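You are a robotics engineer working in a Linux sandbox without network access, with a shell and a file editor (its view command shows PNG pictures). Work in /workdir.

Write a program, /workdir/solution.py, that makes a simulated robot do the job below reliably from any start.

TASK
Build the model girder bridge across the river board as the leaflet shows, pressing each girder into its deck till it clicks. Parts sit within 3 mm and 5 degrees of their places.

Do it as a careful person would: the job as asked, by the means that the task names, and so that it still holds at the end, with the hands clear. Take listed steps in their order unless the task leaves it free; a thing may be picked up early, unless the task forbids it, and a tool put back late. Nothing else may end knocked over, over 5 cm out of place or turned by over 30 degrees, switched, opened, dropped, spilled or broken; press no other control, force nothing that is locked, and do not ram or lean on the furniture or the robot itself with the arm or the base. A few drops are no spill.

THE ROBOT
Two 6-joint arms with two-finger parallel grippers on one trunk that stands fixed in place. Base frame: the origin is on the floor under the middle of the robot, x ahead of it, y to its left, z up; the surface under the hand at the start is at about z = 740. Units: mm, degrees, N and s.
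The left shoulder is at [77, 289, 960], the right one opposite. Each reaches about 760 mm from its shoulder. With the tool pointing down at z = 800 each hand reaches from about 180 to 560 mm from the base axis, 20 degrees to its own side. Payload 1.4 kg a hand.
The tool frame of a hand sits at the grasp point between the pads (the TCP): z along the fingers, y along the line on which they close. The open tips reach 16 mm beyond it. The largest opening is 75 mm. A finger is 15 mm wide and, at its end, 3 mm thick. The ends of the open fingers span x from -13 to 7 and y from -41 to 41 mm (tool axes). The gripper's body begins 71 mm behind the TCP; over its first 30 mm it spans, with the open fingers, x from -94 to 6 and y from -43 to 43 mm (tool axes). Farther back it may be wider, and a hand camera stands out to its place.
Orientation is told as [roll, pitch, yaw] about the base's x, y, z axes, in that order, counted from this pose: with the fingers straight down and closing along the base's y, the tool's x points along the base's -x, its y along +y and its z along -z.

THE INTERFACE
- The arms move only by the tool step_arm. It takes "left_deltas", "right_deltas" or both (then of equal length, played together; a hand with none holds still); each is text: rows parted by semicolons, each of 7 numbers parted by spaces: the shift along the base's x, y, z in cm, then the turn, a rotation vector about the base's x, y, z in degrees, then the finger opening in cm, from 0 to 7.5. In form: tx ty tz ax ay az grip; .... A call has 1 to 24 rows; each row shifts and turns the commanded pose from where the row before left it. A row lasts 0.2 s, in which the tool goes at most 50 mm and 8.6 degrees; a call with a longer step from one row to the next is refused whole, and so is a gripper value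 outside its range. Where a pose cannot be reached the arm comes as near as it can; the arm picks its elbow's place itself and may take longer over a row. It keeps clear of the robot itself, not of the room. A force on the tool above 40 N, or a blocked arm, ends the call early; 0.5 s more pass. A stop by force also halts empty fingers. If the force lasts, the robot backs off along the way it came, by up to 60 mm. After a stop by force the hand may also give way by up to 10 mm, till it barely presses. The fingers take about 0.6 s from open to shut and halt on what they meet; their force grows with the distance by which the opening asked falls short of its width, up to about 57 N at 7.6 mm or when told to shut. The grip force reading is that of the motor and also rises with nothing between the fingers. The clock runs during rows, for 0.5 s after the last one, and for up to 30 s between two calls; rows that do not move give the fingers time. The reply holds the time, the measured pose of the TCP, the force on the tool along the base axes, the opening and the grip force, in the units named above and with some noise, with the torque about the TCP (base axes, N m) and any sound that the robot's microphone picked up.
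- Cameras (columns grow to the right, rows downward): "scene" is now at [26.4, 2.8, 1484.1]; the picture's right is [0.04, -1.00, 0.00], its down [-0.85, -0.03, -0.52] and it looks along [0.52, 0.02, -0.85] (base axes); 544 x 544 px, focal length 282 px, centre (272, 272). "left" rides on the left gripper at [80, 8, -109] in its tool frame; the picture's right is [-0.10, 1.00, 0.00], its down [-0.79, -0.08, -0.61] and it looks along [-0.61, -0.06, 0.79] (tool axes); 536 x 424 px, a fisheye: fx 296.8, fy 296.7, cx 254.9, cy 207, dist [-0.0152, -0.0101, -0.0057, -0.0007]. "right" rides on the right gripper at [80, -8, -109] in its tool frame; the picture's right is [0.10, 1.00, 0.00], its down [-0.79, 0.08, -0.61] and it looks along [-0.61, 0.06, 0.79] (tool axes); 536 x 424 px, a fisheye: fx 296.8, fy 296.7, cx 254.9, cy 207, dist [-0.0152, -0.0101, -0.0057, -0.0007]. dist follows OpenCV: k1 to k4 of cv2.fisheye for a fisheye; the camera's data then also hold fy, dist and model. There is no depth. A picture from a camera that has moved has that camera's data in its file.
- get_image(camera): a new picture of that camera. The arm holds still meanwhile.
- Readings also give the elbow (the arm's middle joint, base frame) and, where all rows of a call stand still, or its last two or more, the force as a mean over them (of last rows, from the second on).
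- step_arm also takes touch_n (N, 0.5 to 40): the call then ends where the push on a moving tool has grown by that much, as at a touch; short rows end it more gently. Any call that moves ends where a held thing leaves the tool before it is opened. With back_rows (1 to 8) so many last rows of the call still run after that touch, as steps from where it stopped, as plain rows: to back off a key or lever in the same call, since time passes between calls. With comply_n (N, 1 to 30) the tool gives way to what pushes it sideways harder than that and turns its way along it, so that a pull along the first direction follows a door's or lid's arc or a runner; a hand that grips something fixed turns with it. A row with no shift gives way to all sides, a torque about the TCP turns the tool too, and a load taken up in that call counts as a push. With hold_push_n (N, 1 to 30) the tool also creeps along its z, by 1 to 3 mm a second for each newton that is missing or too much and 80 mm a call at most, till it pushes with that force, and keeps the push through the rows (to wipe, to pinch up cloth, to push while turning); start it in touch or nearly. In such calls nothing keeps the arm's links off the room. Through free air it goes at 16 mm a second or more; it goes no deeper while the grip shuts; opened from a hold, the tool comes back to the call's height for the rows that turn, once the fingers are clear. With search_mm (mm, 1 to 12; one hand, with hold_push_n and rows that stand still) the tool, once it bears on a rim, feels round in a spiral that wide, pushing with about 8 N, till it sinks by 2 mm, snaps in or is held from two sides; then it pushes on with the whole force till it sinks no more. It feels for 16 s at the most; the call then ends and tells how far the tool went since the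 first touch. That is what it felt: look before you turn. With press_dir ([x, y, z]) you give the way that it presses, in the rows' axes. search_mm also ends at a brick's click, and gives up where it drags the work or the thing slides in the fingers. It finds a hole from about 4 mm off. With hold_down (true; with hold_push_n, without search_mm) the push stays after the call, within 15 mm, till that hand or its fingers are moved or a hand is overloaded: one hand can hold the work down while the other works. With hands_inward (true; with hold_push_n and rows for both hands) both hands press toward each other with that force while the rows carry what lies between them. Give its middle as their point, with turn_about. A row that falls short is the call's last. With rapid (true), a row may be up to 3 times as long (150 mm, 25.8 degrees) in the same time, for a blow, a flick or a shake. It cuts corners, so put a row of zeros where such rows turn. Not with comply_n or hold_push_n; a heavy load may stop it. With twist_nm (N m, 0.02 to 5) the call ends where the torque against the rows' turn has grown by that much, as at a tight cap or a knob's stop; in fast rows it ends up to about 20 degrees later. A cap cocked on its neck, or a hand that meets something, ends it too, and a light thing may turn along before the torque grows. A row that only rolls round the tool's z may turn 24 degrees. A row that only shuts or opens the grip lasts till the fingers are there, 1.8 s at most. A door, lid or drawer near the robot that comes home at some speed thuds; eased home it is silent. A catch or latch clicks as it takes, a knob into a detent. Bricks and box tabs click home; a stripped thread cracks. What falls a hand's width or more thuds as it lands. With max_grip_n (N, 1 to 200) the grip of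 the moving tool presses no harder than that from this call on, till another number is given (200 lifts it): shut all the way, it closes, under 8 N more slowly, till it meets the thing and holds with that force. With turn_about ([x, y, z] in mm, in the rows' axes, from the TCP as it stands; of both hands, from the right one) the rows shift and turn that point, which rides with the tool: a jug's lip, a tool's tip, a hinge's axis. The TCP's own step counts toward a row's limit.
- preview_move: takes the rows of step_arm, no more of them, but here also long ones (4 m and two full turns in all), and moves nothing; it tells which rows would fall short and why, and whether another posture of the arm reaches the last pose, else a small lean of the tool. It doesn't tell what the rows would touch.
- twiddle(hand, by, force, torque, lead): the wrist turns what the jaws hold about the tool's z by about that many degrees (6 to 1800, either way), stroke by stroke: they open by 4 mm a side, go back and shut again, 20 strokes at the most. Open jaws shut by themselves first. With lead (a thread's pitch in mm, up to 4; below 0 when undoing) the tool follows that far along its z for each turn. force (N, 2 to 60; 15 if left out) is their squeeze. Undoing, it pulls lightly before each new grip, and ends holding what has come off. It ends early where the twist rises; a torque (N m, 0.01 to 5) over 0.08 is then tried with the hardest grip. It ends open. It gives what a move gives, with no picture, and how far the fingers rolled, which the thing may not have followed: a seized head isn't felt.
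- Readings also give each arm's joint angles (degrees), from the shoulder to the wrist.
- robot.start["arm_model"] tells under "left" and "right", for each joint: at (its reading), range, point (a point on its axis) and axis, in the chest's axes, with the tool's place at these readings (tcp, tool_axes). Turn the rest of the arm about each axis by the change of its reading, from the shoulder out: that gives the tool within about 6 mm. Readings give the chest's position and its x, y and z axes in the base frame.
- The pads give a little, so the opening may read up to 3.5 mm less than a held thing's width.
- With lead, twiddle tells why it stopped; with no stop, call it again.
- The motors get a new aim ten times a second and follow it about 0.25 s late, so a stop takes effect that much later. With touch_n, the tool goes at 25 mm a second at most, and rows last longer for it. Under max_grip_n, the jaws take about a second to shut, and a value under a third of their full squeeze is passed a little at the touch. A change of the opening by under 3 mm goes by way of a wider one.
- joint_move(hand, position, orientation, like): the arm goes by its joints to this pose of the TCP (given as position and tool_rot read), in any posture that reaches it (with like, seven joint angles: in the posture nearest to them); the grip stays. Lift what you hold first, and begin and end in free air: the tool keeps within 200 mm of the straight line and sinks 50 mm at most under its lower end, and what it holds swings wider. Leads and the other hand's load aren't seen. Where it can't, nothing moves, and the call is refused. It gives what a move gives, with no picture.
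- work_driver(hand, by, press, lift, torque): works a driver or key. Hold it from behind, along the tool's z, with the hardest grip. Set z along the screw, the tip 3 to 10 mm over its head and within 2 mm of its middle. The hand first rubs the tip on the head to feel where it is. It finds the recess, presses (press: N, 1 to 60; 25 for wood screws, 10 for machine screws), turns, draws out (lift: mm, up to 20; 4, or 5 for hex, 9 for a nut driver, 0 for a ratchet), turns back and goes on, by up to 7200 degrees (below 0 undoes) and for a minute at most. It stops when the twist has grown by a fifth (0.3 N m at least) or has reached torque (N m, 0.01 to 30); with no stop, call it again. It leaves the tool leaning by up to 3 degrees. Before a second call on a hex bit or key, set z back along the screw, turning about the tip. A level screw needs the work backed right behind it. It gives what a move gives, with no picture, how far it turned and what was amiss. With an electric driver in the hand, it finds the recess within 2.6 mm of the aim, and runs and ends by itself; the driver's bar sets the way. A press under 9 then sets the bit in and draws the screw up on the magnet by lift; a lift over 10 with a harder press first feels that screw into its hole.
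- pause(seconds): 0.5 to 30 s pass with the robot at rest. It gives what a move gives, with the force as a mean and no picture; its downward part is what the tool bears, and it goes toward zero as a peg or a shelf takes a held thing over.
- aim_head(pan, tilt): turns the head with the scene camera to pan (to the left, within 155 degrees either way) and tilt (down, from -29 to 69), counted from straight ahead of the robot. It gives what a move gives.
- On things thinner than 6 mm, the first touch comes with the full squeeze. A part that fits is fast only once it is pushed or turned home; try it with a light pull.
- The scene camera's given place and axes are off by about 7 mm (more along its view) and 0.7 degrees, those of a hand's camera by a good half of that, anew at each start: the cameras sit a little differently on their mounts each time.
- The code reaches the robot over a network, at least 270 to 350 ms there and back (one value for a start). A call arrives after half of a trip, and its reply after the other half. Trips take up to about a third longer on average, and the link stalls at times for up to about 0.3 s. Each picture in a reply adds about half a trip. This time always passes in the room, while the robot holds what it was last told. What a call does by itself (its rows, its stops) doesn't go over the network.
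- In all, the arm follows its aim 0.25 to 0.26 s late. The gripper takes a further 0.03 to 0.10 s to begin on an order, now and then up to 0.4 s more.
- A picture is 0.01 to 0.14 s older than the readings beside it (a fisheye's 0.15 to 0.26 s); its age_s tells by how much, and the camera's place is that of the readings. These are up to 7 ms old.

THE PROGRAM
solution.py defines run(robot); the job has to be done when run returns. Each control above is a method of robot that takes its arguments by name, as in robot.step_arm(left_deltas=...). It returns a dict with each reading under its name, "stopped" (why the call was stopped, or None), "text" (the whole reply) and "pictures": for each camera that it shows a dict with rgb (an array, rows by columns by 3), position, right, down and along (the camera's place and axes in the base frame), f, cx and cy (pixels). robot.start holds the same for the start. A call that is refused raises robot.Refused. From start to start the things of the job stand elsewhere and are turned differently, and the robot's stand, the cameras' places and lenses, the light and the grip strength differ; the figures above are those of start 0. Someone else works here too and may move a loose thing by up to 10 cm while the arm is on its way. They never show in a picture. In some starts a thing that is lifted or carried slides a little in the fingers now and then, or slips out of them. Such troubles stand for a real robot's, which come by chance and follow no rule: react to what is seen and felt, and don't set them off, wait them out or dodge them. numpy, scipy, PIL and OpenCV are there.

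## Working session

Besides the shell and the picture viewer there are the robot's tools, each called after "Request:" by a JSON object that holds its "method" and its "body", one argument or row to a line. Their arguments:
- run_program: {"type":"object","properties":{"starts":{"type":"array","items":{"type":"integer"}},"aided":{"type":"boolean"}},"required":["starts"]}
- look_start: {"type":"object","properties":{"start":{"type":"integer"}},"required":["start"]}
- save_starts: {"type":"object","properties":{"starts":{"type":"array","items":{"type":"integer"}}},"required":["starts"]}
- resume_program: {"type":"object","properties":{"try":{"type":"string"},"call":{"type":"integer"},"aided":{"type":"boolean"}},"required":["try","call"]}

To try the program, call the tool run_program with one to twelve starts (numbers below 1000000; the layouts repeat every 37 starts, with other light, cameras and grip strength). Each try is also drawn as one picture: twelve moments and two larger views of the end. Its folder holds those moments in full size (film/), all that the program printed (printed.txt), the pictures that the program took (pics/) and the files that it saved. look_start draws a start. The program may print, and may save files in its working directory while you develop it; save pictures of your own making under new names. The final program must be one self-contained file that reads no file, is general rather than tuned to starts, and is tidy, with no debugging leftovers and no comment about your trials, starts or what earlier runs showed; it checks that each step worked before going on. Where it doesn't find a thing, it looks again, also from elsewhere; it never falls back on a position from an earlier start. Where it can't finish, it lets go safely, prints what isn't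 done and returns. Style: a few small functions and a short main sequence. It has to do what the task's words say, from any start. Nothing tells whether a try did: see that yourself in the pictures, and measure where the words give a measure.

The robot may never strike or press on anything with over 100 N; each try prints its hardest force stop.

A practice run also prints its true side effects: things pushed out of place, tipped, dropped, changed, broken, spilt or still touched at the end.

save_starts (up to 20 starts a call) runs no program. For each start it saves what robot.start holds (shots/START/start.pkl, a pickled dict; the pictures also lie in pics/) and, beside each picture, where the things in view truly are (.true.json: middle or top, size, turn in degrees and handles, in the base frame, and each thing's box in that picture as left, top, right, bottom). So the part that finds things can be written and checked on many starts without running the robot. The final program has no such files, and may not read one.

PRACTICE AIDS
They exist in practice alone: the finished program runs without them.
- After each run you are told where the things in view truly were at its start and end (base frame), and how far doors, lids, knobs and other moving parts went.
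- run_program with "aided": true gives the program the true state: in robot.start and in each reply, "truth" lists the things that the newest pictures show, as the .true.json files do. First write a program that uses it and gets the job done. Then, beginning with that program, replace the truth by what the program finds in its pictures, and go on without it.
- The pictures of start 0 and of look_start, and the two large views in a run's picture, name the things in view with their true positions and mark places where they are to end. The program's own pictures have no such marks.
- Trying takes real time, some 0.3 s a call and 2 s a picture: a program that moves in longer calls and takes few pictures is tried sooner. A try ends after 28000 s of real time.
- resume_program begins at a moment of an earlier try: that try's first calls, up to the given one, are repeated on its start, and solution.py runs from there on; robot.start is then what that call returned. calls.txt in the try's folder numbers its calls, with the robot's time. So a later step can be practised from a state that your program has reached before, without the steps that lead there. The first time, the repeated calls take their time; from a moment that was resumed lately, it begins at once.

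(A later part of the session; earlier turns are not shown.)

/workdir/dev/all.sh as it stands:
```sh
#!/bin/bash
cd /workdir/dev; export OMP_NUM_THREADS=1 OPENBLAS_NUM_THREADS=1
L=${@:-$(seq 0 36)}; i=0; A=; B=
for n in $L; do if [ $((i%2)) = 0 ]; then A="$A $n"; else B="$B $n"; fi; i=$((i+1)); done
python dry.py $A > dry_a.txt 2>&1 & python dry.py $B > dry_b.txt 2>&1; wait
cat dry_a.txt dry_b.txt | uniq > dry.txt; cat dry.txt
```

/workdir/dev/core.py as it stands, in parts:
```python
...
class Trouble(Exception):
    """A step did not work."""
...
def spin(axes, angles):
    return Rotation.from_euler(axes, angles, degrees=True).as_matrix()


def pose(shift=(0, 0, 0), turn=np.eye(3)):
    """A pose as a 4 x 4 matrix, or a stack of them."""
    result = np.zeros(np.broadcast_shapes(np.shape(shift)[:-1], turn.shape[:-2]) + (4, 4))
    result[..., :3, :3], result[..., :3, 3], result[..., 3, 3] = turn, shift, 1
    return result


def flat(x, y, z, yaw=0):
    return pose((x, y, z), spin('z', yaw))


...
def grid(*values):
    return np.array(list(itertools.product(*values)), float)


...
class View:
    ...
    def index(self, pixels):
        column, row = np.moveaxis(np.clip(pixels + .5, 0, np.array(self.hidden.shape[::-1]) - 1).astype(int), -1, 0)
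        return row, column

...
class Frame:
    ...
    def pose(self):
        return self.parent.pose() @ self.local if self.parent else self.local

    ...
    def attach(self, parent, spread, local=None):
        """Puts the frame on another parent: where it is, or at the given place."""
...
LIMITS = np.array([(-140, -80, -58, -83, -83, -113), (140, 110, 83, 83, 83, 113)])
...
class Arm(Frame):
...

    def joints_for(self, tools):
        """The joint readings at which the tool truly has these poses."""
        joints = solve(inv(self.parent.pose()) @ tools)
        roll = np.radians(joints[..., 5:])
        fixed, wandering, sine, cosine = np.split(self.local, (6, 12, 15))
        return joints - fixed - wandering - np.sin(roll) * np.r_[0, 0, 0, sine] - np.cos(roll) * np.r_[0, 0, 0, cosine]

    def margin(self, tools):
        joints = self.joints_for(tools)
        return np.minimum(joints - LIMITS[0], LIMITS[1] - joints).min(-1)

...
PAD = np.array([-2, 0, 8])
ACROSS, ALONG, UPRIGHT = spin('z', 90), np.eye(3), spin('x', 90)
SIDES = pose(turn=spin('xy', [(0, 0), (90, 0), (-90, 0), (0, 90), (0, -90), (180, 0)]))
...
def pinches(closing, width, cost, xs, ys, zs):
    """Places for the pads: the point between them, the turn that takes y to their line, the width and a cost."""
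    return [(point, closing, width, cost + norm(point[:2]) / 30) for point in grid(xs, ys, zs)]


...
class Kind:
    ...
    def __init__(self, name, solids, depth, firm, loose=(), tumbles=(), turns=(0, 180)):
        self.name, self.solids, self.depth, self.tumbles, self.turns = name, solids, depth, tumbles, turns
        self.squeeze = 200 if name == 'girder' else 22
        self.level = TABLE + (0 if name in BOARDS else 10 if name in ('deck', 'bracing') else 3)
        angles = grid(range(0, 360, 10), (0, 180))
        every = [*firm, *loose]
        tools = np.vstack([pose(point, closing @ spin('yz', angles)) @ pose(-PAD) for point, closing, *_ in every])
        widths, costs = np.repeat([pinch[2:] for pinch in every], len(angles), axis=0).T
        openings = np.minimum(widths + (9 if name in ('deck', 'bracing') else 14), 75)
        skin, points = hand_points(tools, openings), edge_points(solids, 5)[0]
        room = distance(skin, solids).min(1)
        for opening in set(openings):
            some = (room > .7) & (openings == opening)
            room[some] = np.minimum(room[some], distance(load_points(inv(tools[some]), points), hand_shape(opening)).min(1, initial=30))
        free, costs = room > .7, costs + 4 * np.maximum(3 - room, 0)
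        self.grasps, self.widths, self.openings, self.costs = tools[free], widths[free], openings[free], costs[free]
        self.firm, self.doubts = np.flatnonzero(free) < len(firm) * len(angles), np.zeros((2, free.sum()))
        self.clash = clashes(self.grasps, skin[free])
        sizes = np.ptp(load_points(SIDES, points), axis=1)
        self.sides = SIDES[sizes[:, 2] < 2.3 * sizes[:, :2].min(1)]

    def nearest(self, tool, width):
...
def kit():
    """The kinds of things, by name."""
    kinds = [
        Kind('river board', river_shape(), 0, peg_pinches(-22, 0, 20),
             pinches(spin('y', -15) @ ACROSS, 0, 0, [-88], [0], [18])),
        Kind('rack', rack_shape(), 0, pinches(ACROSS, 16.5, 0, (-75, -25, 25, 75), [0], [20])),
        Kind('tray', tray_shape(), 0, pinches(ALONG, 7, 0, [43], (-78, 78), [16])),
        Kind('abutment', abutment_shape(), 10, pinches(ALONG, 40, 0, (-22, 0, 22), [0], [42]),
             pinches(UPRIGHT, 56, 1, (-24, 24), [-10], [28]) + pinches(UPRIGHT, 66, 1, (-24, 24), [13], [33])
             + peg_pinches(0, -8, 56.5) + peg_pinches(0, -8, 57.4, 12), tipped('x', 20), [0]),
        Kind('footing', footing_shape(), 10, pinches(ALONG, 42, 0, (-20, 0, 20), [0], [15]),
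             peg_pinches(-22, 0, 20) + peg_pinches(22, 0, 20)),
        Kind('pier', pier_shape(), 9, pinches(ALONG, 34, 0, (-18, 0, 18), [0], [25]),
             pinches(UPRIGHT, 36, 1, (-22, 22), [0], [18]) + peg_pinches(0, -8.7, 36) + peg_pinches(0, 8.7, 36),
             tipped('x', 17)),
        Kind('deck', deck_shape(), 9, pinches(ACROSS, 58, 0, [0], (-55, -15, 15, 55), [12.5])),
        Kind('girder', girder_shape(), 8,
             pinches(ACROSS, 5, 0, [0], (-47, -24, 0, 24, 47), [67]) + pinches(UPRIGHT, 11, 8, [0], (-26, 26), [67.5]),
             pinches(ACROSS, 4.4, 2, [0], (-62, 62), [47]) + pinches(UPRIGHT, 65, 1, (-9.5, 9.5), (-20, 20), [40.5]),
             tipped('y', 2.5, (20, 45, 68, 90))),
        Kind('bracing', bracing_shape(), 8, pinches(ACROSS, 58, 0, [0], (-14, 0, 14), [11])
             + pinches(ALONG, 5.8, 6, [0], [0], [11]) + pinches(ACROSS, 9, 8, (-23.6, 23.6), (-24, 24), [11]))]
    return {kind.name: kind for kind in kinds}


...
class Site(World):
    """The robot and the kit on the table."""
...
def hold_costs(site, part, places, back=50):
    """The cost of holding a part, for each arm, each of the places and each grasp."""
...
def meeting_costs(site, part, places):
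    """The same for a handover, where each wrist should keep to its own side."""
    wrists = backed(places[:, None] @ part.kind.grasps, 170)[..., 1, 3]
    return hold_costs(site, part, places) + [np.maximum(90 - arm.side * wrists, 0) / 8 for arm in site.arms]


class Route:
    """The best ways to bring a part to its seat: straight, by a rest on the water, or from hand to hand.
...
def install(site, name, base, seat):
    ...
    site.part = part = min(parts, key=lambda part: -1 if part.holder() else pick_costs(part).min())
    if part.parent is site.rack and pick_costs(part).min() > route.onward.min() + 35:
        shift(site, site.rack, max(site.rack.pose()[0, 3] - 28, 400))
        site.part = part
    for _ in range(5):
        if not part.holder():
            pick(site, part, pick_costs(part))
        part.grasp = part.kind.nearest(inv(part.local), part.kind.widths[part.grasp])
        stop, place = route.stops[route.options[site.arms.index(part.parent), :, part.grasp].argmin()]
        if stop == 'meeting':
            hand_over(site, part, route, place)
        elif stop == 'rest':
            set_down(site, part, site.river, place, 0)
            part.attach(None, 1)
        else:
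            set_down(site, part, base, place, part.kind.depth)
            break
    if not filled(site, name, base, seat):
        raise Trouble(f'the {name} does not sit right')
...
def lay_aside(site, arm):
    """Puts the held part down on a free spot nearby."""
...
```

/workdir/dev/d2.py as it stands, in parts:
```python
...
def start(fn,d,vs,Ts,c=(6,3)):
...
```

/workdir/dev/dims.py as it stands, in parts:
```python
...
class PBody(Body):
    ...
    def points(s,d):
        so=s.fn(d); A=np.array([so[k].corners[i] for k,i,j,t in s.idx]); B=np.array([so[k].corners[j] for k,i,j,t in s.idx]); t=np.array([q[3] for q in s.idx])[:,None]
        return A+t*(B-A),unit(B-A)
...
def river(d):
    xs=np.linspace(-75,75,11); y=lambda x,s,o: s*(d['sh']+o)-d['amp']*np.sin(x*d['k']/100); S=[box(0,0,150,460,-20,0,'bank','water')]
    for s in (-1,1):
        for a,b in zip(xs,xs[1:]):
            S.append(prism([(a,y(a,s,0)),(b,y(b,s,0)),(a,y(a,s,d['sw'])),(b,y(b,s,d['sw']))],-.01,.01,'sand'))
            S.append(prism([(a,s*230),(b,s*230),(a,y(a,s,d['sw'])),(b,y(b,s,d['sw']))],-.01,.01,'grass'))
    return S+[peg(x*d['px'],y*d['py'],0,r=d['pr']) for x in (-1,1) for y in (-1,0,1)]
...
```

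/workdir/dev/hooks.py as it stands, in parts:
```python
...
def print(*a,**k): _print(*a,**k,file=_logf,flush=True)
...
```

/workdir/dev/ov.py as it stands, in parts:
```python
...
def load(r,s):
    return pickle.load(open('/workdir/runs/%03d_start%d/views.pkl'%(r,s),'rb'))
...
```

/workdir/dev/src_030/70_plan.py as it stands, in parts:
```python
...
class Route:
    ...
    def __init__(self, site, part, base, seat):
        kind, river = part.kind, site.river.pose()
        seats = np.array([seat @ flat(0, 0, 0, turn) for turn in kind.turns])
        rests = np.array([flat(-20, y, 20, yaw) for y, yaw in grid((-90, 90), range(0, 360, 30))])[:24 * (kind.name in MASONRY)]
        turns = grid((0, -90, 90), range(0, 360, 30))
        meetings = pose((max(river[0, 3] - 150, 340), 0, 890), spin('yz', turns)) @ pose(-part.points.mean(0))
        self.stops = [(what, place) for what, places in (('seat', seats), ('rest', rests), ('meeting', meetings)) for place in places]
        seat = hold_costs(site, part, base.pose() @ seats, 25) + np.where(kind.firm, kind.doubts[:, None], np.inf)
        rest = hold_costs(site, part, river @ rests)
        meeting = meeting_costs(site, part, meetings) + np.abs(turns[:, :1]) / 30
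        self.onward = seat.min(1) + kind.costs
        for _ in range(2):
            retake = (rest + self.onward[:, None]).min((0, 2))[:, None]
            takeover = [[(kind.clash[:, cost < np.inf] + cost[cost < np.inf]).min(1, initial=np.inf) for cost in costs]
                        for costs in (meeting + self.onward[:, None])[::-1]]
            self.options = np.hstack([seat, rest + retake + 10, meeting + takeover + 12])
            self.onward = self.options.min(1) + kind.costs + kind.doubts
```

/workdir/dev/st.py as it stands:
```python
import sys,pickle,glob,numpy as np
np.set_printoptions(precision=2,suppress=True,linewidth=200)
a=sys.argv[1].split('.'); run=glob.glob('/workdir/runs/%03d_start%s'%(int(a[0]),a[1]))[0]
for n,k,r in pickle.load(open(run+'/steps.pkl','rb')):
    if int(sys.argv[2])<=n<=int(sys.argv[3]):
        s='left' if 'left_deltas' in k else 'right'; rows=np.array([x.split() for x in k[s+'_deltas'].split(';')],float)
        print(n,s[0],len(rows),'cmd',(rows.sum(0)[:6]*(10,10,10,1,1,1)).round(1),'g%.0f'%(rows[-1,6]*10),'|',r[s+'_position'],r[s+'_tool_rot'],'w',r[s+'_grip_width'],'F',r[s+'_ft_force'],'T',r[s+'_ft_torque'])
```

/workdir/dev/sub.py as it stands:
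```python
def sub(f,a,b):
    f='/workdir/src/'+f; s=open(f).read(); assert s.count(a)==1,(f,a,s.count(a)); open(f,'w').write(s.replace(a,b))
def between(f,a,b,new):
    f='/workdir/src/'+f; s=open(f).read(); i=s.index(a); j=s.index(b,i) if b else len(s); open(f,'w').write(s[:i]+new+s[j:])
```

```bash
cd /workdir && sed -n 505,530p runs/030_start43/log.txt | cut -c1-200; python dev/st.py 30.43 640 665 2>&1 | cut -c1-220 | head -60
```

```text
  #629 deck ok 0.32/6 0.33/10 d[-0.1 0 0 0 0 0.2] err[-4.1 -7.4 1 -0.4]
  #629 girder ok 0.64/111 0.64/111 0.64/113 d[0.2 0.1 -0.1 0 0 0.1] err[-3.9 -6.5 -0.2 -0.1]
   miss 629 [-0.1 -0.9 0.3 -0.1 0.3 0.2] [-5.1 -1.6 0.1]
== install girder [-23.5 0 2] call 629 t 1285.0 cpu 283
  take girder right 274 36.7 [0 26 67.5] [-0.1 -0.9 -0.5] [-0.2 0.5 -0.8]
  swing left 632 at [270 440 975] miss [0.9 0.4 -0.2 0.5 0.2 0.2] q [33 7 9 75 3 2]
  swing right 634 at [338.9 5.4 816.3] miss [-1.1 -0.6 -3.4 0 0.1 0.9] q [40 34 8 32 32 -40]
  #635 girder ok 0.71/86 0.72/88 0.72/88 0.15/-19 0.33/-6 0.10/-60 0.20/-42 0.13/-55 0.23/-50 0.22/-48 0.22/-28 0.32/-20 0.41/-6 0.62/35 0.19/-28 d[-0.6 -1.6 0.3 -0.4 0.1 -0.6] err[-4.8 -5.2 0.4 1.1]
  move right 637 calls 2 miss [0.2 -0.4 0.2 -0.2 -0.1 -0.4] F [0.7 -1 2] q3 8
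  #638 girder ok 0.70/101 0.71/103 0.72/106 d[-1.8 1.2 -0.2 0 0.1 0.2] err[-4.9 -5.2 0.5 1.2]
  move right 643 calls 5 miss [-1.3 -6.9 -3.3 -1.9 0 -0.4] F [-2.9 -1.8 2.8] q3 8
  #644 girder NO 0.17/-48 0.19/-44 0.23/-33 d[0 0 0 0 0 0] err
  move right 649 calls 5 miss [-0.6 -5.8 -3.2 -1.9 0.8 -0.4] F [3.3 3.2 1.9] q3 9
  swing right 655 at [502.7 -45.3 916] miss [-2 -0.9 0.6 0 -1.5 0] q [48 44 27 -62 -77 101]
  swing left 657 at [449.9 96.9 996.2] miss [0.4 -3.3 -0.7 0.1 -0.6 -0.7] q [-20 18 -5 47 -25 40]
  #658 river board ok 0.60/99 0.60/100 0.61/101 0.23/-129 0.07/-380 0.05/-432 0.34/-63 0.07/-145 0.23/-130 d[-0.9 -1.6 0.1 -0.2 0 -0.3] err[-3.3 -6.4 0.6 -0.1]
  #658 girder ok 0.24/-8 0.33/2 0.47/16 0.24/-7 0.38/7 0.17/-5 0.25/-6 0.35/5 0.28/0 0.27/-4 0.37/6 0.39/5 0.24/-10 0.25/-8 0.35/3 0.18/-19 0.22/-12 0.31/0 0.23/-14 0.25/-8 0.31/0 d[-2.8 -8.1 0.1 -0.1
   TEXT 659 ['heard: pop']
Trying again: the right hand bears on something.
   TRUTH [([579.0, -12.0, 857.0], 91.0, 25), ([532.0, 20.0, 847.0], -49.0, 76), ([561.0, 171.0, 859.0], 92.0, 1), ([514.0, 170.0, 860.0], 92.0, 1)]
   TRUTH [([585.0, -12.0, 856.0], 91.0, 36), ([533.0, 15.0, 850.0], -42.0, 86), ([559.0, 171.0, 859.0], 91.0, 0), ([512.0, 170.0, 859.0], 91.0, 0)]
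== install girder [-23.5 0 2] call 662 t 1361.5 cpu 293
  swing left 664 at [270 440 975] miss [0 2.6 0.7 0.1 0.2 0.9] q [32 7 9 75 3 2]
  swing right 667 at [522.8 -4.5 915.1] miss [-89.5 -31.8 -172.1 39.3 -108.6 0.8] q [20 87 -61 -87 62 -93]
Trying again: a place is out of sight.
   TRUTH [([638.0, -11.0, 755.0], 100.0, 107), ([605.0, 25.0, 1077.0], 104.0, 116), ([559.0, 171.0, 859.0], 91.0, 0), ([512.0, 170.0, 859.0], 91.0, 0)]
640 r 2 cmd [-1.9 -4.1 -4.4 -1.2  0.3  0.2] g25 | [331.2, 51.4, 782.1] [15.0, -33.5, 80.9] w 25.3 F [-0.8, 0.5, 6.9] T [-0.09, -0.04, -0.02]
641 r 2 cmd [-3.5 -6.3 -1.9 -1.7  0.3 -0.1] g25 | [328.1, 51.4, 781.5] [15.0, -33.2, 81.2] w 25.3 F [1.5, 2.8, 8.1] T [0.0, -0.05, -0.02]
642 r 2 cmd [-0.5 -6.2 -1.3 -1.4  0.3 -0.4] g25 | [327.3, 49.1, 781.5] [15.3, -32.8, 81.0] w 25.3 F [1.2, 3.2, 9.0] T [0.0, -0.1, 0.01]
643 r 3 cmd [ 5.6 20.4  9.2  5.2 -0.9  0.6] g25 | [329.1, 52.0, 783.5] [15.4, -33.7, 81.0] w 25.4 F [-2.9, -1.8, 2.8] T [0.03, -0.04, 0.04]
645 r 2 cmd [-1.2 -6.7 -3.6 -1.9  0.  -0.4] g25 | [329.3, 50.6, 783.0] [15.2, -33.1, 80.8] w 25.4 F [-2.5, -1.5, 5.1] T [0.11, -0.03, 0.04]
646 r 2 cmd [-1.5 -5.4 -3.  -1.3  0.1 -0.1] g25 | [329.5, 49.8, 782.6] [15.1, -33.1, 81.0] w 24.9 F [0.0, 1.6, 5.8] T [0.05, -0.05, -0.02]
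647 r 2 cmd [-1.7 -4.6 -2.5 -1.3  0.2 -0.2] g25 | [329.0, 49.4, 781.6] [15.1, -33.3, 81.0] w 24.8 F [1.4, 4.9, 8.5] T [-0.05, -0.15, -0.03]
648 r 2 cmd [-1.1 -4.2 -1.4 -1.5  0.2 -0.2] g25 | [327.7, 48.4, 781.8] [14.7, -32.9, 81.2] w 24.9 F [2.5, 3.7, 9.0] T [0.06, -0.08, 0.08]
649 r 3 cmd [ 4.1 17.3  8.9  5.  -0.9  0.9] g25 | [328.5, 51.0, 783.5] [14.4, -33.9, 81.5] w 25.4 F [3.3, 3.2, 1.9] T [0.0, -0.04, 0.02]
650 r 5 cmd [0. 0. 0. 0. 0. 0.] g0 | [328.1, 49.6, 782.8] [14.4, -33.4, 81.4] w 10.9 F [1.2, 1.8, 2.8] T [0.01, -0.05, 0.01]
651 r 4 cmd [ 0.2 -0.2 28.1 -0.   0.   0. ] g0 | [324.3, 43.4, 805.0] [15.1, -31.6, 80.9] w 10.9 F [0.3, 0.8, -2.2] T [0.06, 0.02, 0.02]
653 r 24 cmd [100.9   7.3  72.6  22.1 -31.1 -87.5] g0 | [426.6, 51.2, 877.6] [27.4, -55.5, -19.8] w 10.8 F [0.9, 1.1, 1.3] T [-0.11, 0.07, 0.06]
654 r 22 cmd [ 75.  -88.9  45.6  68.  -40.5 -56. ] g0 | [502.2, -37.4, 923.3] [88.7, 2.1, -119.4] w 10.9 F [-2.5, -1.3, 1.8] T [-0.05, 0.06, 0.0]
655 r 2 cmd [ 2.   0.8  0.1 -0.2  0.9  0. ] g0 | [503.0, -37.6, 922.2] [88.0, 1.8, -119.5] w 10.9 F [1.0, 0.7, -2.8] T [0.01, 0.01, 0.0]
657 l 24 cmd [ 188.4 -345.8   19.5  -13.5  -40.5  -96.3] g75 | [458.9, 103.9, 994.3] [2.8, -38.2, -67.9] w 74.7 F [0.5, -0.3, 2.6] T [0.01, 0.05, 0.04]
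659 r 14 cmd [ 34.4  55.9 -94.6 -69.4  43.8  -8.2] g0 | [544.3, 30.3, 864.9] [97.7, -65.1, -131.9] w 11.0 F [-4.0, -0.5, 22.6] T [1.37, 1.74, -0.23]
660 r 4 cmd [ 7.4 12.7 29.9  7.9 -6.7  1.7] g0 | [546.6, 34.0, 872.5] [97.1, -64.5, -130.6] w 10.9 F [-1.0, 5.2, 4.2] T [0.46, 0.46, -0.12]
661 r 4 cmd [ 0.3 -0.1 25.1 -0.   0.   0. ] g0 | [546.4, 32.4, 883.6] [98.1, -69.2, -131.9] w 11.2 F [0.0, 0.7, -2.3] T [0.04, -0.04, 0.03]
662 r 3 cmd [ -0.5  -1.5 -14.   -3.8   2.8  -0.4] g0 | [545.5, 31.6, 873.5] [99.8, -73.6, -133.9] w 11.1 F [-0.8, -0.5, 0.8] T [0.02, 0.16, 0.12]
664 l 24 cmd [-187.1  342.2  -20.3   14.    40.1   95.7] g75 | [271.8, 444.1, 973.4] [2.8, 0.6, 30.5] w 74.7 F [2.7, 0.7, 0.5] T [-0.03, 0.07, -0.02]
```

```bash
cd /workdir/dev && diff -rq ../src src_030; cat > /tmp/e1.py <<'EOF'
from sub import *
sub('50_arms.py','''    def joints_for(self, tools):
        """The joint readings at which the tool truly has these poses."""
''','''    def readings_at(self, tools):
        """The joint readings at which the tool truly has these poses."""
''')
sub('50_arms.py','''    def margin(self, tools):
        joints = self.joints_for(tools)
''','''    def joints_for(self, tools):
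        """The same for poses to go to. A wrist sent far beyond its limits would swing the hand astray."""
        joints = self.readings_at(tools)
        if (np.abs(joints[..., 3:]) > LIMITS[1, 3:] + 8).any():
            raise Trouble(f'the {self.name} wrist cannot turn so far')
        return joints

    def margin(self, tools):
        joints = self.readings_at(tools)
''')
sub('80_skills.py','''        stop, place = route.stops[route.options[site.arms.index(part.parent), :, part.grasp].argmin()]
        if stop == 'meeting':
''','''        options = route.options[site.arms.index(part.parent), :, part.grasp]
        stop, place = route.stops[options.argmin()]
        if options.min() == np.inf:
            lay_aside(site, part.parent)
            raise Trouble(f'the {name} has to be taken anew')
        if stop == 'meeting':
''')
sub('60_site.py','''pinches(ACROSS, 58, 0, [0], (-55, -15, 15, 55), [12.5])),''','''pinches(ACROSS, 58, 0, [0], (-55, -15, 15, 55), [12.5]),
             pinches(ACROSS, 58, 2, [0], (-55, 55), [0])),''')
sub('60_site.py','''        self.sides = SIDES[sizes[:, 2] < 2.3 * sizes[:, :2].min(1)]
''','''        self.sides = SIDES[:1] if name == 'bracing' else SIDES[sizes[:, 2] < 2.3 * sizes[:, :2].min(1)]
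''')
EOF
python /tmp/e1.py 2>&1 || PYTHONPATH=. python /tmp/e1.py; cd .. && ./build.sh dev && grep -n 'joints_for' src/*.py dev/*.py | grep -v core.py | cut -c1-150
```

```text
Traceback (most recent call last):
  File "/tmp/e1.py", line 1, in <module>
    from sub import *
ModuleNotFoundError: No module named 'sub'
src/50_arms.py:133:    def joints_for(self, tools):
src/50_arms.py:177:        self.go(self.joints_for(tool) + self.rest - self.joints, pace=20)
src/50_arms.py:211:        self.play(self.joints_for(np.array(tools)) + self.rest - self.joints)
src/50_arms.py:245:            goal = feasible(self.joints_for(tool))
src/80_skills.py:91:        return self.arm.joints_for(tool) + self.arm.strain((tool @ self.part.local)[:3, 3], (0, 0, -force))
src/80_skills.py:116:        self.arm.go(self.arm.joints_for(self.tool(-4)), pace=3)
src/85_boards.py:11:        arm.go(arm.joints_for(tool) + arm.strain(before[:3, 3], force * np.array([way, 0, .25 * (way > 0)])), pace=20)
dev/q1.py:15:                j=L.joints_for(t); mm=np.minimum(j-LIMITS[0],LIMITS[1]-j); ms.append((mm.min(),mm.argmin()+1))
```

```bash
cd /workdir/dev && diff -r ../src src_030 | grep -c '^[<>]'; time SEED=1 DROP=.5 KINDS=deck ./all.sh 0 2 4 6 8 10 | cut -c1-420
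```

```text
22
0 x565 riv R10 drag-47 drag+17 abu L11 abu R0 abu L8 foo L3 pie L1 dec R4 
   DROP deck [465. -84. 804.] up [ 0.2 -0.3  0.9] yaw2 !! slip. dec L2 dec R1 gir R15 gir R3 rac R1 drag-55 drag+17 gir R6 gir R0 bra L5 bra R8 | rows 2265 cpu 33
4 x452 abu L10 abu R0 abu L1 foo L16 foo R3 pie L1 dec R1 dec L1 gir R2 gir R0 gir R1 gir R0 bra L16 bra R17 | rows 2090 cpu 37
8 x597 riv L12 drag-61 drag+17 abu L12 abu L0 foo L5 pie L1 dec R8 
   DROP deck [ 413. -130.  750.] up [ 0. -0.  1.] yaw-24 !! slip. dec L2 dec R24 
   DROP deck [585. -31. 825.] up [-0.1  0.1 -1. ] yaw-20 !! slip. !! the deck cannot be reached. !! the deck cannot be reached. !! the deck cannot be reached. !! the deck cannot be reached. !! the deck cannot be reached. !! the deck cannot be reached. !! the deck cannot be reached. !! the deck cannot be reached. !! the deck cannot be reached. !! the deck cannot be reached. !! the deck cannot be reached. !! the deck c
   FAILED the deck cannot be reached | rows 1013 cpu 31
2 x472 abu L10 abu R0 abu L2 foo L16 foo L2 pie L0 dec L1 
   DROP deck [395. -57. 766.] up [ 0.2 -0.1  1. ] yaw29 !! slip. dec L1 dec R4 gir L1 gir L5 gir R1 gir R16 gir L3 (h) bra L4 bra L2 | rows 2251 cpu 38
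6 x570 riv L7 drag-52 drag+17 abu L11 abu L0 foo L4 pie L0 dec R7 dec L2 
   DROP deck [441. 175. 761.] up [ 0.2 -0.1 -1. ] yaw-14 !! slip. !! the deck cannot be reached. !! the deck cannot be reached. !! the deck cannot be reached. !! the deck cannot be reached. !! the deck cannot be reached. !! the deck cannot be reached. !! the deck cannot be reached. !! the deck cannot be reached. !! the deck cannot be reached. !! the deck cannot be reached. !! the deck cannot be reached. !! the deck c
   FAILED the deck cannot be reached | rows 1001 cpu 33
10 x589 riv L12 drag-65 drag+17 abu L11 abu R0 abu L40 abu L0 foo L3 pie L1 dec R4 
   DROP deck [462.  15. 781.] up [0.2 0.  1. ] yaw-2 !! slip. dec L5 dec L10 gir R32 gir L19 (h) gir R4 (h) gir R5 rac R2 drag-55 drag+17 gir R12 gir R4 bra L5 bra R8 riv L13 drag+20 | rows 2585 cpu 35
real	1m51.873s
user	3m29.451s
sys	0m6.590s
```

```bash
cd /workdir/dev && cat > flip.py <<'EOF'
from tp import *
import core,os
class Bot:
    def __init__(s,n): s.start=pickle.load(open(f'/workdir/shots/{n}/start.pkl','rb'))
site=Site(Bot(6)); river=site.river; river.local=flat(535,0,740); river.known=True; river.home=river.pose(); site.leaflet.local=pose(river.pose()[:3,3])
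deck=site.parts['deck'][0]; k=deck.kind
pads=(k.grasps@np.r_[PAD,1])[:,:3]; z=k.grasps[:,:3,2]
print(len(k.grasps),'firm',k.firm.sum())
for p in np.unique(pads.round(),axis=0):
    m=norm(pads-p,axis=1)<1; print(p,sorted(set(np.degrees(np.arctan2(z[m,1],-z[m,2])).round().astype(int).tolist())))
t=time.time(); route=Route(site,deck,river,flat(0,92,76)); print('t',time.time()-t)
low=~k.firm
print('onward low',np.isfinite(route.onward[:,low]).sum(1),route.onward[:,low].min(1))
for x,y,yaw in (400,150,0),(380,-100,30),(400,0,80),(350,100,-40):
    P=flat(x,y,755,yaw)@pose(turn=spin('x',180)); deck.attach(None,0,P); deck.known=True
    c=hold_costs(site,deck,P[None])[:,0]; print(x,y,yaw,np.isfinite(c).sum(1),c.min(1),(c+route.onward).min(1))
print('clash low-firm',np.isfinite(k.clash[low][:,k.firm]).mean())
EOF
python flip.py
```

```text
324 firm 220
[  0. -55.   0.] [-170, -160, -150, -140, -40, -30, -20, -10, 0, 10, 20, 30, 40, 50, 60, 70, 80, 90, 100, 110, 120, 130, 140, 150, 160, 170, 180]
[  0. -55.  12.] [-170, -160, -150, -140, -40, -30, -20, -10, 0, 10, 20, 30, 40, 50, 60, 70, 80, 90, 100, 110, 120, 130, 140, 150, 160, 170, 180]
[  0. -55.  13.] [-170, -160, -150, -140, -40, -30, -20, -10, 0, 10, 20, 30, 40, 50, 60, 70, 80, 90, 100, 110, 120, 130, 140, 150, 160, 170, 180]
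[  0. -15.  12.] [-170, -160, -150, -140, -130, -120, -110, -100, -80, -70, -60, -50, -40, -30, -20, -10, 0, 10, 20, 30, 40, 50, 60, 70, 80, 90, 100, 110, 120, 130, 140, 150, 160, 170, 180]
[  0. -15.  13.] [-170, -160, -150, -140, -130, -120, -110, -100, -80, -70, -60, -50, -40, -30, -20, -10, 0, 10, 20, 30, 40, 50, 60, 70, 80, 90, 100, 110, 120, 130, 140, 150, 160, 170, 180]
[ 0. 15. 12.] [-170, -160, -150, -140, -130, -120, -110, -100, -90, -80, -70, -60, -50, -40, -30, -20, -10, 0, 10, 20, 30, 40, 50, 60, 70, 80, 100, 110, 120, 130, 140, 150, 160, 170, 180]
[ 0. 15. 13.] [-170, -160, -150, -140, -130, -120, -110, -100, -90, -80, -70, -60, -50, -40, -30, -20, -10, 0, 10, 20, 30, 40, 50, 60, 70, 80, 100, 110, 120, 130, 140, 150, 160, 170, 180]
[ 0. 55.  0.] [-170, -160, -150, -140, -130, -120, -110, -100, -90, -80, -70, -60, -50, -40, -30, -20, -10, 0, 10, 20, 30, 40, 140, 150, 160, 170, 180]
[ 0. 55. 12.] [-170, -160, -150, -140, -130, -120, -110, -100, -90, -80, -70, -60, -50, -40, -30, -20, -10, 0, 10, 20, 30, 40, 140, 150, 160, 170, 180]
[ 0. 55. 13.] [-170, -160, -150, -140, -130, -120, -110, -100, -90, -80, -70, -60, -50, -40, -30, -20, -10, 0, 10, 20, 30, 40, 140, 150, 160, 170, 180]
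t 0.18183255195617676
onward low [36 34] [16.6 18.8]
400 150 0 [ 6 26] [2.8 0.9] [inf inf]
380 -100 30 [30  9] [0.9 1.3] [44.2  inf]
400 0 80 [7 4] [1. 1.] [inf inf]
350 100 -40 [ 9 29] [1.2 0.9] [inf inf]
clash low-firm 0.3861013986013986
```

```bash
cd /workdir/dev && cat > flip.py <<'EOF'
from tp import *
import core,os
class Bot:
    def __init__(s,n): s.start=pickle.load(open(f'/workdir/shots/{n}/start.pkl','rb'))
site=Site(Bot(6)); river=site.river; river.local=flat(535,0,740); river.known=True; river.home=river.pose(); site.leaflet.local=pose(river.pose()[:3,3])
deck=site.parts['deck'][0]; kind=k=deck.kind
def route(turns,it=2,z=890,x=385):
    seats=np.array([flat(0,92,76)@flat(0,0,0,t) for t in kind.turns])
    meetings=pose((x,0,z),spin('xyz',turns))@pose(-deck.points.mean(0))
    seat=hold_costs(site,deck,river.pose()@seats,25)+np.where(kind.firm,0,np.inf)
    meeting=meeting_costs(site,deck,meetings)+np.abs(turns[:,:2]).sum(1)[:,None]/30
    onward=seat.min(1)+kind.costs
    for _ in range(it):
        takeover=[[(kind.clash[:,cost<np.inf]+cost[cost<np.inf]).min(1,initial=np.inf) for cost in costs] for costs in (meeting+onward[:,None])[::-1]]
        options=np.hstack([seat,meeting+takeover+12]); onward=options.min(1)+kind.costs
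    return options,onward
rng=np.random.default_rng(0)
cases=[(rng.uniform(330,420),rng.uniform(-250,300),rng.uniform(-90,90)) for _ in range(20)]
Y=range(0,360,30)
for name,turns in [('now',grid([0],(0,-90,90),Y)),('x90',np.vstack([grid([0],(0,-90,90),Y),grid((-90,90),[0],Y)])),('x180',np.vstack([grid([0],(0,-90,90,180),Y)])),
    ('x45s',np.vstack([grid([0],(0,-90,90),Y),grid((-135,-90,-45,45,90,135,180),[0],Y)])),('x60s',np.vstack([grid([0],(0,-90,90),Y),grid((-120,-60,60,120,180),[0],Y)])),
    ('y45s',grid([0],range(-135,181,45),Y))]:
  for it in 1,2,3:
    deck.known=False; t=time.time(); o,on=route(turns,it); t=time.time()-t; out=[]
    for x,y,yaw in cases:
        P=flat(x,y,755,yaw)@pose(turn=spin('x',180)); c=hold_costs(site,deck,P[None])[:,0]+on; out.append(c.min())
    print(name,it,'t%.1f'%t,np.array(out).round())
EOF
python flip.py
```

```text
now 1 t0.2 [46. inf inf inf 44. inf 45. 49. 46. inf inf inf inf inf 45. 44. inf inf 44. inf]
now 2 t0.2 [46. inf inf inf 44. inf 45. 49. 46. inf inf inf inf inf 45. 44. inf inf 44. inf]
now 3 t0.2 [ 46. 103. 103.  inf  44. 103.  45.  49.  46.  inf 104. 103. 103. 103.  45.  44. 103. 103.  44. 108.]
x90 1 t0.4 [32. 35. 34. 34. 27. 35. 32. 28. 32. 38. 35. 35. 36. 32. 32. 26. 35. 35. 27. 33.]
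x90 2 t0.3 [32. 35. 34. 34. 27. 35. 32. 28. 32. 38. 35. 35. 36. 32. 32. 26. 35. 35. 27. 33.]
x90 3 t0.4 [32. 35. 34. 34. 27. 35. 32. 28. 32. 38. 35. 35. 36. 32. 32. 26. 35. 35. 27. 33.]
x180 1 t0.3 [46. inf inf inf 44. inf 45. 49. 46. inf inf inf inf inf 45. 44. inf inf 44. inf]
x180 2 t0.3 [46. inf inf inf 44. inf 45. 49. 46. inf inf inf inf inf 45. 44. inf inf 44. inf]
x180 3 t0.3 [ 46. 103. 103. 128.  44. 103.  45.  49.  46.  inf 104. 103. 103. 103.  45.  44. 103. 103.  44. 108.]
x45s 1 t1.0 [28. 35. 31. 34. 27. 35. 28. 28. 28. 38. 28. 28. 36. 28. 28. 26. 35. 35. 27. 28.]
x45s 2 t0.8 [28. 35. 31. 34. 27. 35. 28. 28. 28. 38. 28. 28. 36. 28. 28. 26. 35. 35. 27. 28.]
x45s 3 t0.9 [28. 35. 31. 34. 27. 35. 28. 28. 28. 38. 28. 28. 36. 28. 28. 26. 35. 35. 27. 28.]
x60s 1 t0.7 [26. 34. 34. 38. 26. 34. 26. 29. 27. 38. 27. 28. 34. 28. 26. 27. 34. 34. 26. 26.]
x60s 2 t0.7 [26. 34. 34. 38. 26. 34. 26. 29. 27. 38. 27. 28. 34. 28. 26. 27. 34. 34. 26. 26.]
x60s 3 t0.7 [26. 34. 34. 38. 26. 34. 26. 29. 27. 38. 27. 28. 34. 28. 26. 27. 34. 34. 26. 26.]
y45s 1 t0.8 [46. inf inf inf 44. inf 45. 49. 46. inf inf inf inf inf 45. 44. inf inf 44. inf]
y45s 2 t0.8 [46. 82. 82. inf 44. 82. 45. 49. 46. inf 83. 82. 82. 82. 45. 44. 82. 82. 44. 87.]
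y45s 3 t0.8 [ 46.  82.  82. 111.  44.  82.  45.  49.  46.  inf  83.  82.  82.  82.  45.  44.  82.  82.  44.  87.]
```

```bash
cd /workdir/dev && cat > e2.py <<'EOF'
from sub import *
sub('70_plan.py','''        turns = grid((0, -90, 90), range(0, 360, 30))
        meetings = pose((max(river[0, 3] - 150, 340), 0, 890), spin('yz', turns)) @ pose(-part.points.mean(0))
''','''        tilts = [(0, 0), (0, -90), (0, 90)] + [(-90, 0), (90, 0)] * (kind.name == 'deck')
        turns = np.array([(*tilt, yaw) for tilt in tilts for yaw in range(0, 360, 30)])
        meetings = pose((max(river[0, 3] - 150, 340), 0, 890), spin('xyz', turns)) @ pose(-part.points.mean(0))
''')
sub('70_plan.py','''np.abs(turns[:, :1]) / 30''','''norm(turns[:, :2], axis=1, keepdims=True) / 30''')
EOF
python e2.py && cd .. && ./build.sh dev && cd dev && time SEED=1 DROP=.5 KINDS=deck ./all.sh 6 8 12 14 16 18 20 22 | sed 's/\(!! the deck cannot be reached. \)\{2,\}/!!UNREACH /' | cut -c1-330
```

```text
6 x570 riv L7 drag-52 drag+17 abu L11 abu L0 foo L4 pie L0 dec L6 dec L1 
   DROP deck [441. 175. 760.] up [ 0.2 -0.1 -1. ] yaw-14 !! slip. dec R41 dec L3 (h) gir R22 gir L8 (h) gir R3 rac R1 drag-58 drag+17 gir R12 gir R2 bra L4 bra R12 | rows 2268 cpu 40
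12 x498 abu L1 abu L12 abu L1 foo L3 pie L12 pie L0 dec L4 dec L1 
   DROP deck [406. 228. 771.] up [-0.2  0.1  1. ] yaw-163 !! slip. dec L1 gir L3 gir L13 gir R2 gir R18 gir L3 (h) bra L5 bra L3 | rows 2148 cpu 40
16 x584 riv R12 drag-55 drag+17 abu L14 abu R4 abu L2 foo L10 pie L3 dec R3 
   DROP deck [ 538. -122.  829.] up [-0.  -0.1  1. ] yaw18 !! slip. dec L2 dec R3 gir R18 gir L3 (h13) gir R3 rac R2 drag-55 drag+17 gir R18 gir L2 (h) rac R1 drag-28 gir R5 bra L13 bra R4 rac R1 drag+38 | rows 2601 cpu 34
20 x587 riv L12 drag-55 drag+17 abu L11 abu R0 abu L23 abu L0 foo L3 pie L3 dec R5 dec L4 gir R20 gir L4 (h13) gir R5 rac R2 drag-55 drag+17 gir R19 gir L4 (h13) gir R13 bra L3 bra R13 | rows 2313 cpu 33
8 x597 riv L12 drag-61 drag+17 abu L12 abu L0 foo L5 pie L1 dec R8 
   DROP deck [ 413. -130.  751.] up [0. 0. 1.] yaw-24 !! slip. dec L2 dec R24 
   DROP deck [585. -31. 809.] up [-0.   0.3 -1. ] yaw-20 !! slip. !!UNREACH 
   FAILED the deck cannot be reached | rows 968 cpu 42
14 x583 riv R9 drag-56 drag+17 abu L13 abu R1 abu L24 abu L0 foo L7 pie L4 dec R1 dec L8 gir R9 gir R2 rac R1 drag-55 drag+17 gir R4 gir R1 bra L15 bra R5 | rows 2228 cpu 34
18 x488 abu L11 abu R1 abu L0 foo L17 foo R4 pie L1 dec R1 
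   DROP deck [464. -99. 824.] up [0. 0. 1.] yaw-8 !! slip. dec L1 dec R2 
   DROP deck [ 367. -144.  750.] up [0. 0. 1.] yaw-3 !! slip. dec R4 gir R4 gir R1 gir R1 gir R0 bra L4 bra R3 | rows 2380 cpu 42
22 x530 abu L10 abu R0 abu L5 foo L3 pie L1 dec L7 
   DROP deck [538. -33. 827.] up [-0.   0.1 -1. ] yaw-4 !! slip. dec L4 dec R32 dec L11 (h) gir L12 gir R5 gir R20 gir L3 (h13) gir R10 bra L4 bra R11 | rows 2236 cpu 34
real	2m44.078s
user	5m0.382s
sys	0m10.306s
```

```bash
cd /workdir/dev && python - <<'EOF'
from sub import *
sub('60_site.py','pinches(ACROSS, 58, 2, [0], (-55, 55), [0])','pinches(ACROSS, 58, 2, [0], (-55, -15, 15, 55), [0])')
EOF
cd .. && cat src/30_pictures.py src/40_filter.py; awk 'length>120{print FILENAME":"FNR": "length}' src/*.py
```

```text
# ---------------------------------------------------------------- pictures

def camera_pose(picture):
    axes = np.array([picture['right'], picture['down'], picture['along']]).T
    return pose(picture['position'], Rotation.from_matrix(axes).as_matrix())


def sample(image, pixels):
    pixels = pixels.astype(np.float32)
    return cv2.remap(image, pixels[..., 0], pixels[..., 1], cv2.INTER_LINEAR, borderMode=cv2.BORDER_REPLICATE)


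def likeness(colours, paint):
    """From 0 to 1: how well colours suit a material, in more or less shade."""
    mean, spread = COLOURS[paint, :3] + .2 * SHADE, COLOURS[paint, 4:7]
    offset, shade = (colours[..., :3] - mean) / spread, .35 * SHADE / spread
    deviation = (offset ** 2).sum(-1) - (offset * shade).sum(-1) ** 2 / (1 + (shade ** 2).sum(-1))
    return (1 + deviation / 6) ** -2.5


class View:
    """A picture with its lens, the place of its camera and its colours as measured against the table top."""

    def __init__(self, picture, camera, covers=()):
        self.lens, self.camera, self.place = picture, camera, camera.pose()
        self.centre = np.array([picture['cx'], picture['cy']])
        self.focal = np.array([picture['f'], picture.get('fy', picture['f'])])
        self.bend = [*picture['dist'][::-1], 1] if 'dist' in picture else None
        self.rgb = cv2.GaussianBlur(picture['rgb'].astype(np.float32), (0, 0), .6)
        self.hidden = self.blind_spots(covers)
        logs, bright = np.log(self.rgb + 3), np.log(self.rgb.mean(2) + 3)
        grain = cv2.GaussianBlur(np.abs(bright - cv2.medianBlur(bright, 5)), (0, 0), 2.5)
        self.colours = np.dstack([logs[..., 0] - logs[..., 1], logs[..., 2] - logs[..., 1], bright, np.log(grain + 1e-3)])
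        camera.tint = self.table_tint() if camera.tint is None else camera.tint
        self.colours -= np.float32([*camera.tint, np.percentile(bright[~self.hidden], 70), 0])

    def cover(self, mask, corners):
        """Marks the pixels of a convex shape whose corners are given in the camera's axes."""
        if corners[:, 2].min() > 0:
            cv2.fillConvexPoly(mask, cv2.convexHull(self.pixels(corners).round().astype(np.int32)), 1)

    def blind_spots(self, covers):
        """The pixels outside the lens's circle or behind the given solids of the camera's own hand."""
        hidden = np.zeros(self.rgb.shape[:2], np.uint8)
        hidden[[0, -1]] = hidden[:, [0, -1]] = 1
        hidden[cv2.blur(self.rgb.max(2), (3, 3)) < 6] = 1
        for solid in covers:
            self.cover(hidden, carry(inv(self.camera.local), solid.corners))
        if self.bend:
            hidden[int(self.pixels(carry(inv(self.camera.local), (6.5, 0, -52)))[1]):] = 1
        return cv2.dilate(hidden, np.ones((7, 7), np.uint8)) > 0

    def table_tint(self):
        """The colour of the table top that best explains the picture, along with the colours of the boards on it."""
        rows, columns = np.nonzero(~self.hidden & (self.colours[..., 2] > 4.2) & (self.colours[..., 2] < 5.5))
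        x, y, _ = self.ground(np.c_[columns, rows], TABLE).T
        tints = cv2.blur(self.colours, (3, 3))[rows, columns, :2][(x > 330) & (x < 750) & (np.abs(y) < 650)]
        tries = grid(np.arange(-.13, .21, .007), np.arange(-.29, .05, .007))
        deviations = (norm((tints[::30] - tries[:, None] - colour[:2]) / colour[4:6], axis=-1) for colour in COLOURS[1:5])
        return tries[sum(np.sqrt(np.exp(-deviation ** 2 / 2).sum(1)) for deviation in deviations).argmax()]

    def pixels(self, points):
        """Projects points given in the camera's axes."""
        radius = np.hypot(points[..., :1], points[..., 1:2]) + 1e-9
        if self.bend:
            angle = np.arctan2(radius, points[..., 2:])
            scale = angle * np.polyval(self.bend, np.minimum(angle, 1.3) ** 2) / radius
        else:
            scale = 1 / np.maximum(points[..., 2:], 1e-3)
        return self.centre + self.focal * scale * points[..., :2]

    def project(self, points):
        return self.pixels(carry(inv(self.place), points))

    def rays(self, pixels):
        offset = (pixels - self.centre) / self.focal
        angle = radius = norm(offset, axis=-1, keepdims=True) + 1e-9
        for _ in range(8):
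            angle = radius / np.polyval(self.bend, np.minimum(angle, 1.3) ** 2) if self.bend else np.arctan(radius)
        return np.concatenate([offset * np.sin(angle) / radius, np.cos(angle)], -1) @ self.place[:3, :3].T

    def ground(self, pixels, height):
        rays = self.rays(pixels)
        return self.place[:3, 3] + rays * (height - self.place[2, 3]) / np.minimum(rays[:, 2:], -1e-3)

    def index(self, pixels):
        column, row = np.moveaxis(np.clip(pixels + .5, 0, np.array(self.hidden.shape[::-1]) - 1).astype(int), -1, 0)
        return row, column

    def odds(self, bodies):
        """Per pixel and material: the odds of that material against any.

        The bodies' own pixels tell nothing, except where red is seen before a body that is not red.
        """
        deviation = (((self.colours[:, :, None] - COLOURS[:, :4]) / COLOURS[:, 4:]) ** 2).sum(-1)
        density = (1 + deviation / 6) ** -5 / COLOURS[:, 4:].prod(-1)
        odds, blanks = density / density.mean(-1, keepdims=True), np.uint8([self.hidden] * 2)
        for body in [body for body in bodies if body.parent is not self.camera.parent]:
            for solid in body.solids:
                self.cover(blanks[int(PAINT['red'] in solid.paint)], carry(inv(self.place) @ body.pose(), solid.corners))
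        before = (np.arange(len(PAINT)) == PAINT['red']) & (odds > .6) & (blanks[1, ..., None] == 0)
        return np.where(blanks.any(0)[..., None] & ~before, .6, odds).astype(np.float32)

    def outline(self, body, bodies):
        """The visible points of a body where two materials meet, with their normals in the picture and the materials."""
        place = body.pose()
        points = carry(place, body.points)
        pixels = self.project(points)
        along = self.project(points + .1 * body.steps @ place[:3, :3].T) - pixels
        thinned = np.arange(len(points)) * .618 % 1 < norm(along, axis=1) * 10 / 3
        keep = thinned & ~self.hidden[self.index(pixels)]
        points, pixels, normals = points[keep], pixels[keep], unit(along[keep]) @ [[0, 1], [-1, 0]]
        eye = self.place[:3, 3]
        depth, paint, _ = cast(eye, self.rays(np.vstack([pixels - .03 * normals, pixels + .03 * normals])), bodies)
        paint = paint.reshape(2, -1).T
        keep = (np.abs(depth.reshape(2, -1).min(0) - norm(points - eye, axis=1)) < .6) & (paint[:, 0] != paint[:, 1])
        return points[keep], normals[keep], paint[keep]

    def edges(self, points, normals, paint, reach):
        """Along each normal, in half pixels: where edges lie, and how well each suits the expected materials."""
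        offsets = np.arange(-reach - 3, reach + 3.1, .5)
        lines = self.project(points)[:, None] + offsets[:, None] * normals[:, None]
        aside = (normals @ [[0, 1.5], [-1.5, 0]])[:, None]
        left, middle, right = (sample(self.rgb, lines + i * aside) for i in (-1, 0, 1))
        mean = (left + middle + right) / 3
        across, along = (np.sqrt(g.mean(-1) ** 2 + 3 * ((g - g.mean(-1, keepdims=True)) ** 2).sum(-1))
                         for g in (np.gradient(mean, .5, axis=1), (right - left) / 3))
        before, after = np.roll(across, 1, 1), np.roll(across, -1, 1)
        peak = (across > before) & (across >= after) & ~self.hidden[self.index(lines)]
        offsets = offsets + peak * .25 * (after - before) / np.maximum(2 * across - before - after, 1e-6)
        sharp = across ** 2 / (across ** 2 + 2 * along ** 2 + (.02 * (mean.mean(-1) + 12)) ** 2)
        colours = (sample(self.colours, lines + .7 * aside) + sample(self.colours, lines - .7 * aside)) / 2
        suits = [np.where(side > 0, likeness(colours, side), 1) for side in (paint[:, :1], paint[:, 1:])]
        proper, swapped = (np.prod([np.maximum(np.roll(suit, 3 * i, 1), np.roll(suit, 5 * i, 1))
                                    for suit, i in zip(suits, order)], axis=0) for order in ((1, -1), (-1, 1)))
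        return offsets[:, 6:-6], (peak * sharp * proper / np.sqrt(proper + swapped + 1e-9))[:, 6:-6]


# ---------------------------------------------------------------- the filter

class Frame:
    """A pose that rides on a parent frame and is known to within some spread."""

    def __init__(self, world, parent, local, spread):
        self.world, self.parent, self.local = world, parent, local
        self.slot = np.arange(len(spread)) + len(world.cov)
        world.cov = block_diag(world.cov, np.diag(np.square(spread)))
        world.frames.append(self)

    def pose(self):
        return self.parent.pose() @ self.local if self.parent else self.local

    def motions(self):
        """How the frame moves with each of its own unknowns."""
        return adjoint(self.pose())

    def jacobian(self):
        result = self.parent.jacobian() if self.parent else np.zeros((6, len(self.world.cov)))
        result[:, self.slot] += self.motions()
        return result

    def correct(self, change):
        self.local = self.local @ twist(change)

    def loosen(self, spread):
        self.world.cov[self.slot, self.slot] += np.square(spread)

    def attach(self, parent, spread, local=None):
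        """Puts the frame on another parent: where it is, or at the given place."""
        if local is None:
            local = inv(parent.pose()) @ self.pose() if parent else self.pose()
        self.parent, self.local = parent, local
        self.world.cov[self.slot] = self.world.cov[:, self.slot] = 0
        self.loosen(spread)


class Camera(Frame):
    tint = None


class Body(Frame):
    """A thing with a shape. It counts in pictures and in plans once it is known."""

    def __init__(self, world, name, solids, parent=None):
        super().__init__(world, parent, np.eye(4), np.zeros(6))
        self.name, self.solids, self.known = name, solids, parent is not None
        self.points, self.steps = edge_points(solids, 2.5)


def rough_fit(slopes, strength, reach, prior):
    """A random search, from coarse to fine, for the change that brings most outline points onto edges."""
    some = RANDOM.permutation(len(slopes))[:300]
    _, gains, ways = np.linalg.svd(slopes[some], full_matrices=False)
    ways, gains = ways[:9], gains[:9] / np.sqrt(len(some))
    slopes, prior = slopes[some] @ ways.T, ways @ prior
    mean, cov = np.zeros(len(ways)), np.diag(np.minimum(1, reach / 3 / (gains + 1e-9)) ** 2)
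    for blur in np.geomspace(max(reach / 5, 1.2), 1.2, 6):
        tries = np.vstack([mean, RANDOM.multivariate_normal(mean, cov, 1200, method='cholesky')])
        reward = np.log(.15 + 5 * blur * gaussian_filter1d(strength[some], 2 * blur, axis=1, mode='constant'))
        at = np.clip(2 * (tries @ slopes.T + reach) + .5, 0, strength.shape[1] - 1).astype(int)
        score = .3 * reward[np.arange(len(some)), at].sum(1) - .5 * ((tries - prior) ** 2).sum(1)
        best = tries[np.argsort(-score)[:40]]
        mean, cov = best[:10].mean(0), 1.2 * np.cov(best.T) + .05 * cov
    return mean @ ways


def fine_fit(slopes, offsets, strength, reach, prior, change, fuzz):
    """Draws each outline point to the edges near it. Gives the change, its covariance and each point's support."""
    for window in np.geomspace(min(reach / 2, 3), max(reach / 8, .6), 6):
        pull = strength * np.exp(-.5 * ((offsets - (slopes @ change)[:, None]) / window) ** 2)
        total = pull.sum(1) + 1e-12
        support = total / (total + .15)
        weighted = slopes.T * support / (4 * window ** 2 + fuzz ** 2)
        cov = inv(np.eye(len(prior)) + weighted @ slopes)
        change = cov @ (prior + weighted @ ((pull * offsets).sum(1) / total))
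    return change, cov, support


class World:
    """All frames, and the joint covariance of their errors."""

    def __init__(self):
        self.frames, self.cov = [], np.zeros((0, 0))

    def bodies(self):
        return [frame for frame in self.frames if isinstance(frame, Body) and frame.known]

    def state(self):
        return self.cov.copy(), [(frame.parent, frame.local) for frame in self.frames]

    def restore(self, state):
        self.cov = state[0].copy()
        for frame, (parent, local) in zip(self.frames, state[1]):
            frame.parent, frame.local = parent, local

    def linearise(self, view, bodies):
        """The outline points of the bodies, and how they move across their edges with each unknown."""
        view.place, own, rows = view.camera.pose(), view.camera.jacobian(), []
        scene = list(dict.fromkeys(self.bodies() + bodies))
        for body in bodies:
            points, normals, paint = view.outline(body, scene)
            pixels = view.project(points)
            slope = np.stack([((view.project(points + step) - pixels) * normals).sum(1) * 10 for step in .1 * np.eye(3)], 1)
            slopes = np.hstack([slope, np.radians(np.cross(points, slope))]) @ (body.jacobian() - own)
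            rows.append((points, normals, paint, slopes, .25 * norm(slope, axis=1)))
        return [np.concatenate(column) for column in zip(*rows)]

    def match(self, view, bodies, least=.4):
        """Refines the filter by the bodies' edges in a view, if a large enough share of them fits.

        Gives the number of fitting points beyond that share.
        """
        before = self.state()
        values, vectors = np.linalg.eigh(self.cov)
        root = (vectors * np.sqrt(np.abs(values)))[:, values > 1e-7]
        prior, reach = np.zeros(root.shape[1]), None
        for _ in range(5):
            points, normals, paint, slopes, fuzz = self.linearise(view, bodies)
            if len(points) < 15:
                self.support = np.zeros(15)
                break
            slopes = slopes @ root
            reach = reach or int(np.clip(2.5 * np.percentile(norm(slopes, axis=1), 80), 4, 60))
            offsets, strength = view.edges(points, normals, paint, reach)
            change = rough_fit(slopes, strength, reach, prior) if reach > 5 else np.zeros(len(prior))
            change, cov, self.support = fine_fit(slopes, offsets, strength, reach, prior, change, fuzz)
            for frame in self.frames:
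                frame.correct(root[frame.slot] @ change)
            prior, self.cov = prior - change, root @ cov @ root.T
            if reach == 2:
                break
            reach = max(2, (reach + 2) // 3)
        merit = (self.support - least).sum()
        if merit <= 0:
            self.restore(before)
        view.place = view.camera.pose()
        return merit
src/20_shapes.py:69: 129
src/20_shapes.py:129: 135
src/20_shapes.py:183: 123
src/30_pictures.py:33: 122
src/30_pictures.py:59: 122
src/30_pictures.py:100: 121
src/30_pictures.py:105: 121
src/40_filter.py:105: 124
src/50_arms.py:36: 123
src/50_arms.py:65: 124
src/50_arms.py:88: 123
src/50_arms.py:223: 128
src/60_site.py:24: 121
src/60_site.py:26: 136
src/60_site.py:49: 136
src/65_seeing.py:63: 126
src/65_seeing.py:93: 123
src/65_seeing.py:108: 122
src/65_seeing.py:124: 127
src/65_seeing.py:127: 127
src/65_seeing.py:134: 131
src/65_seeing.py:168: 125
src/65_seeing.py:186: 127
src/70_plan.py:31: 128
src/70_plan.py:35: 134
src/80_skills.py:87: 121
src/80_skills.py:120: 121
src/87_mishaps.py:23: 123
src/87_mishaps.py:55: 121
src/90_job.py:4: 123
src/90_job.py:82: 124
```

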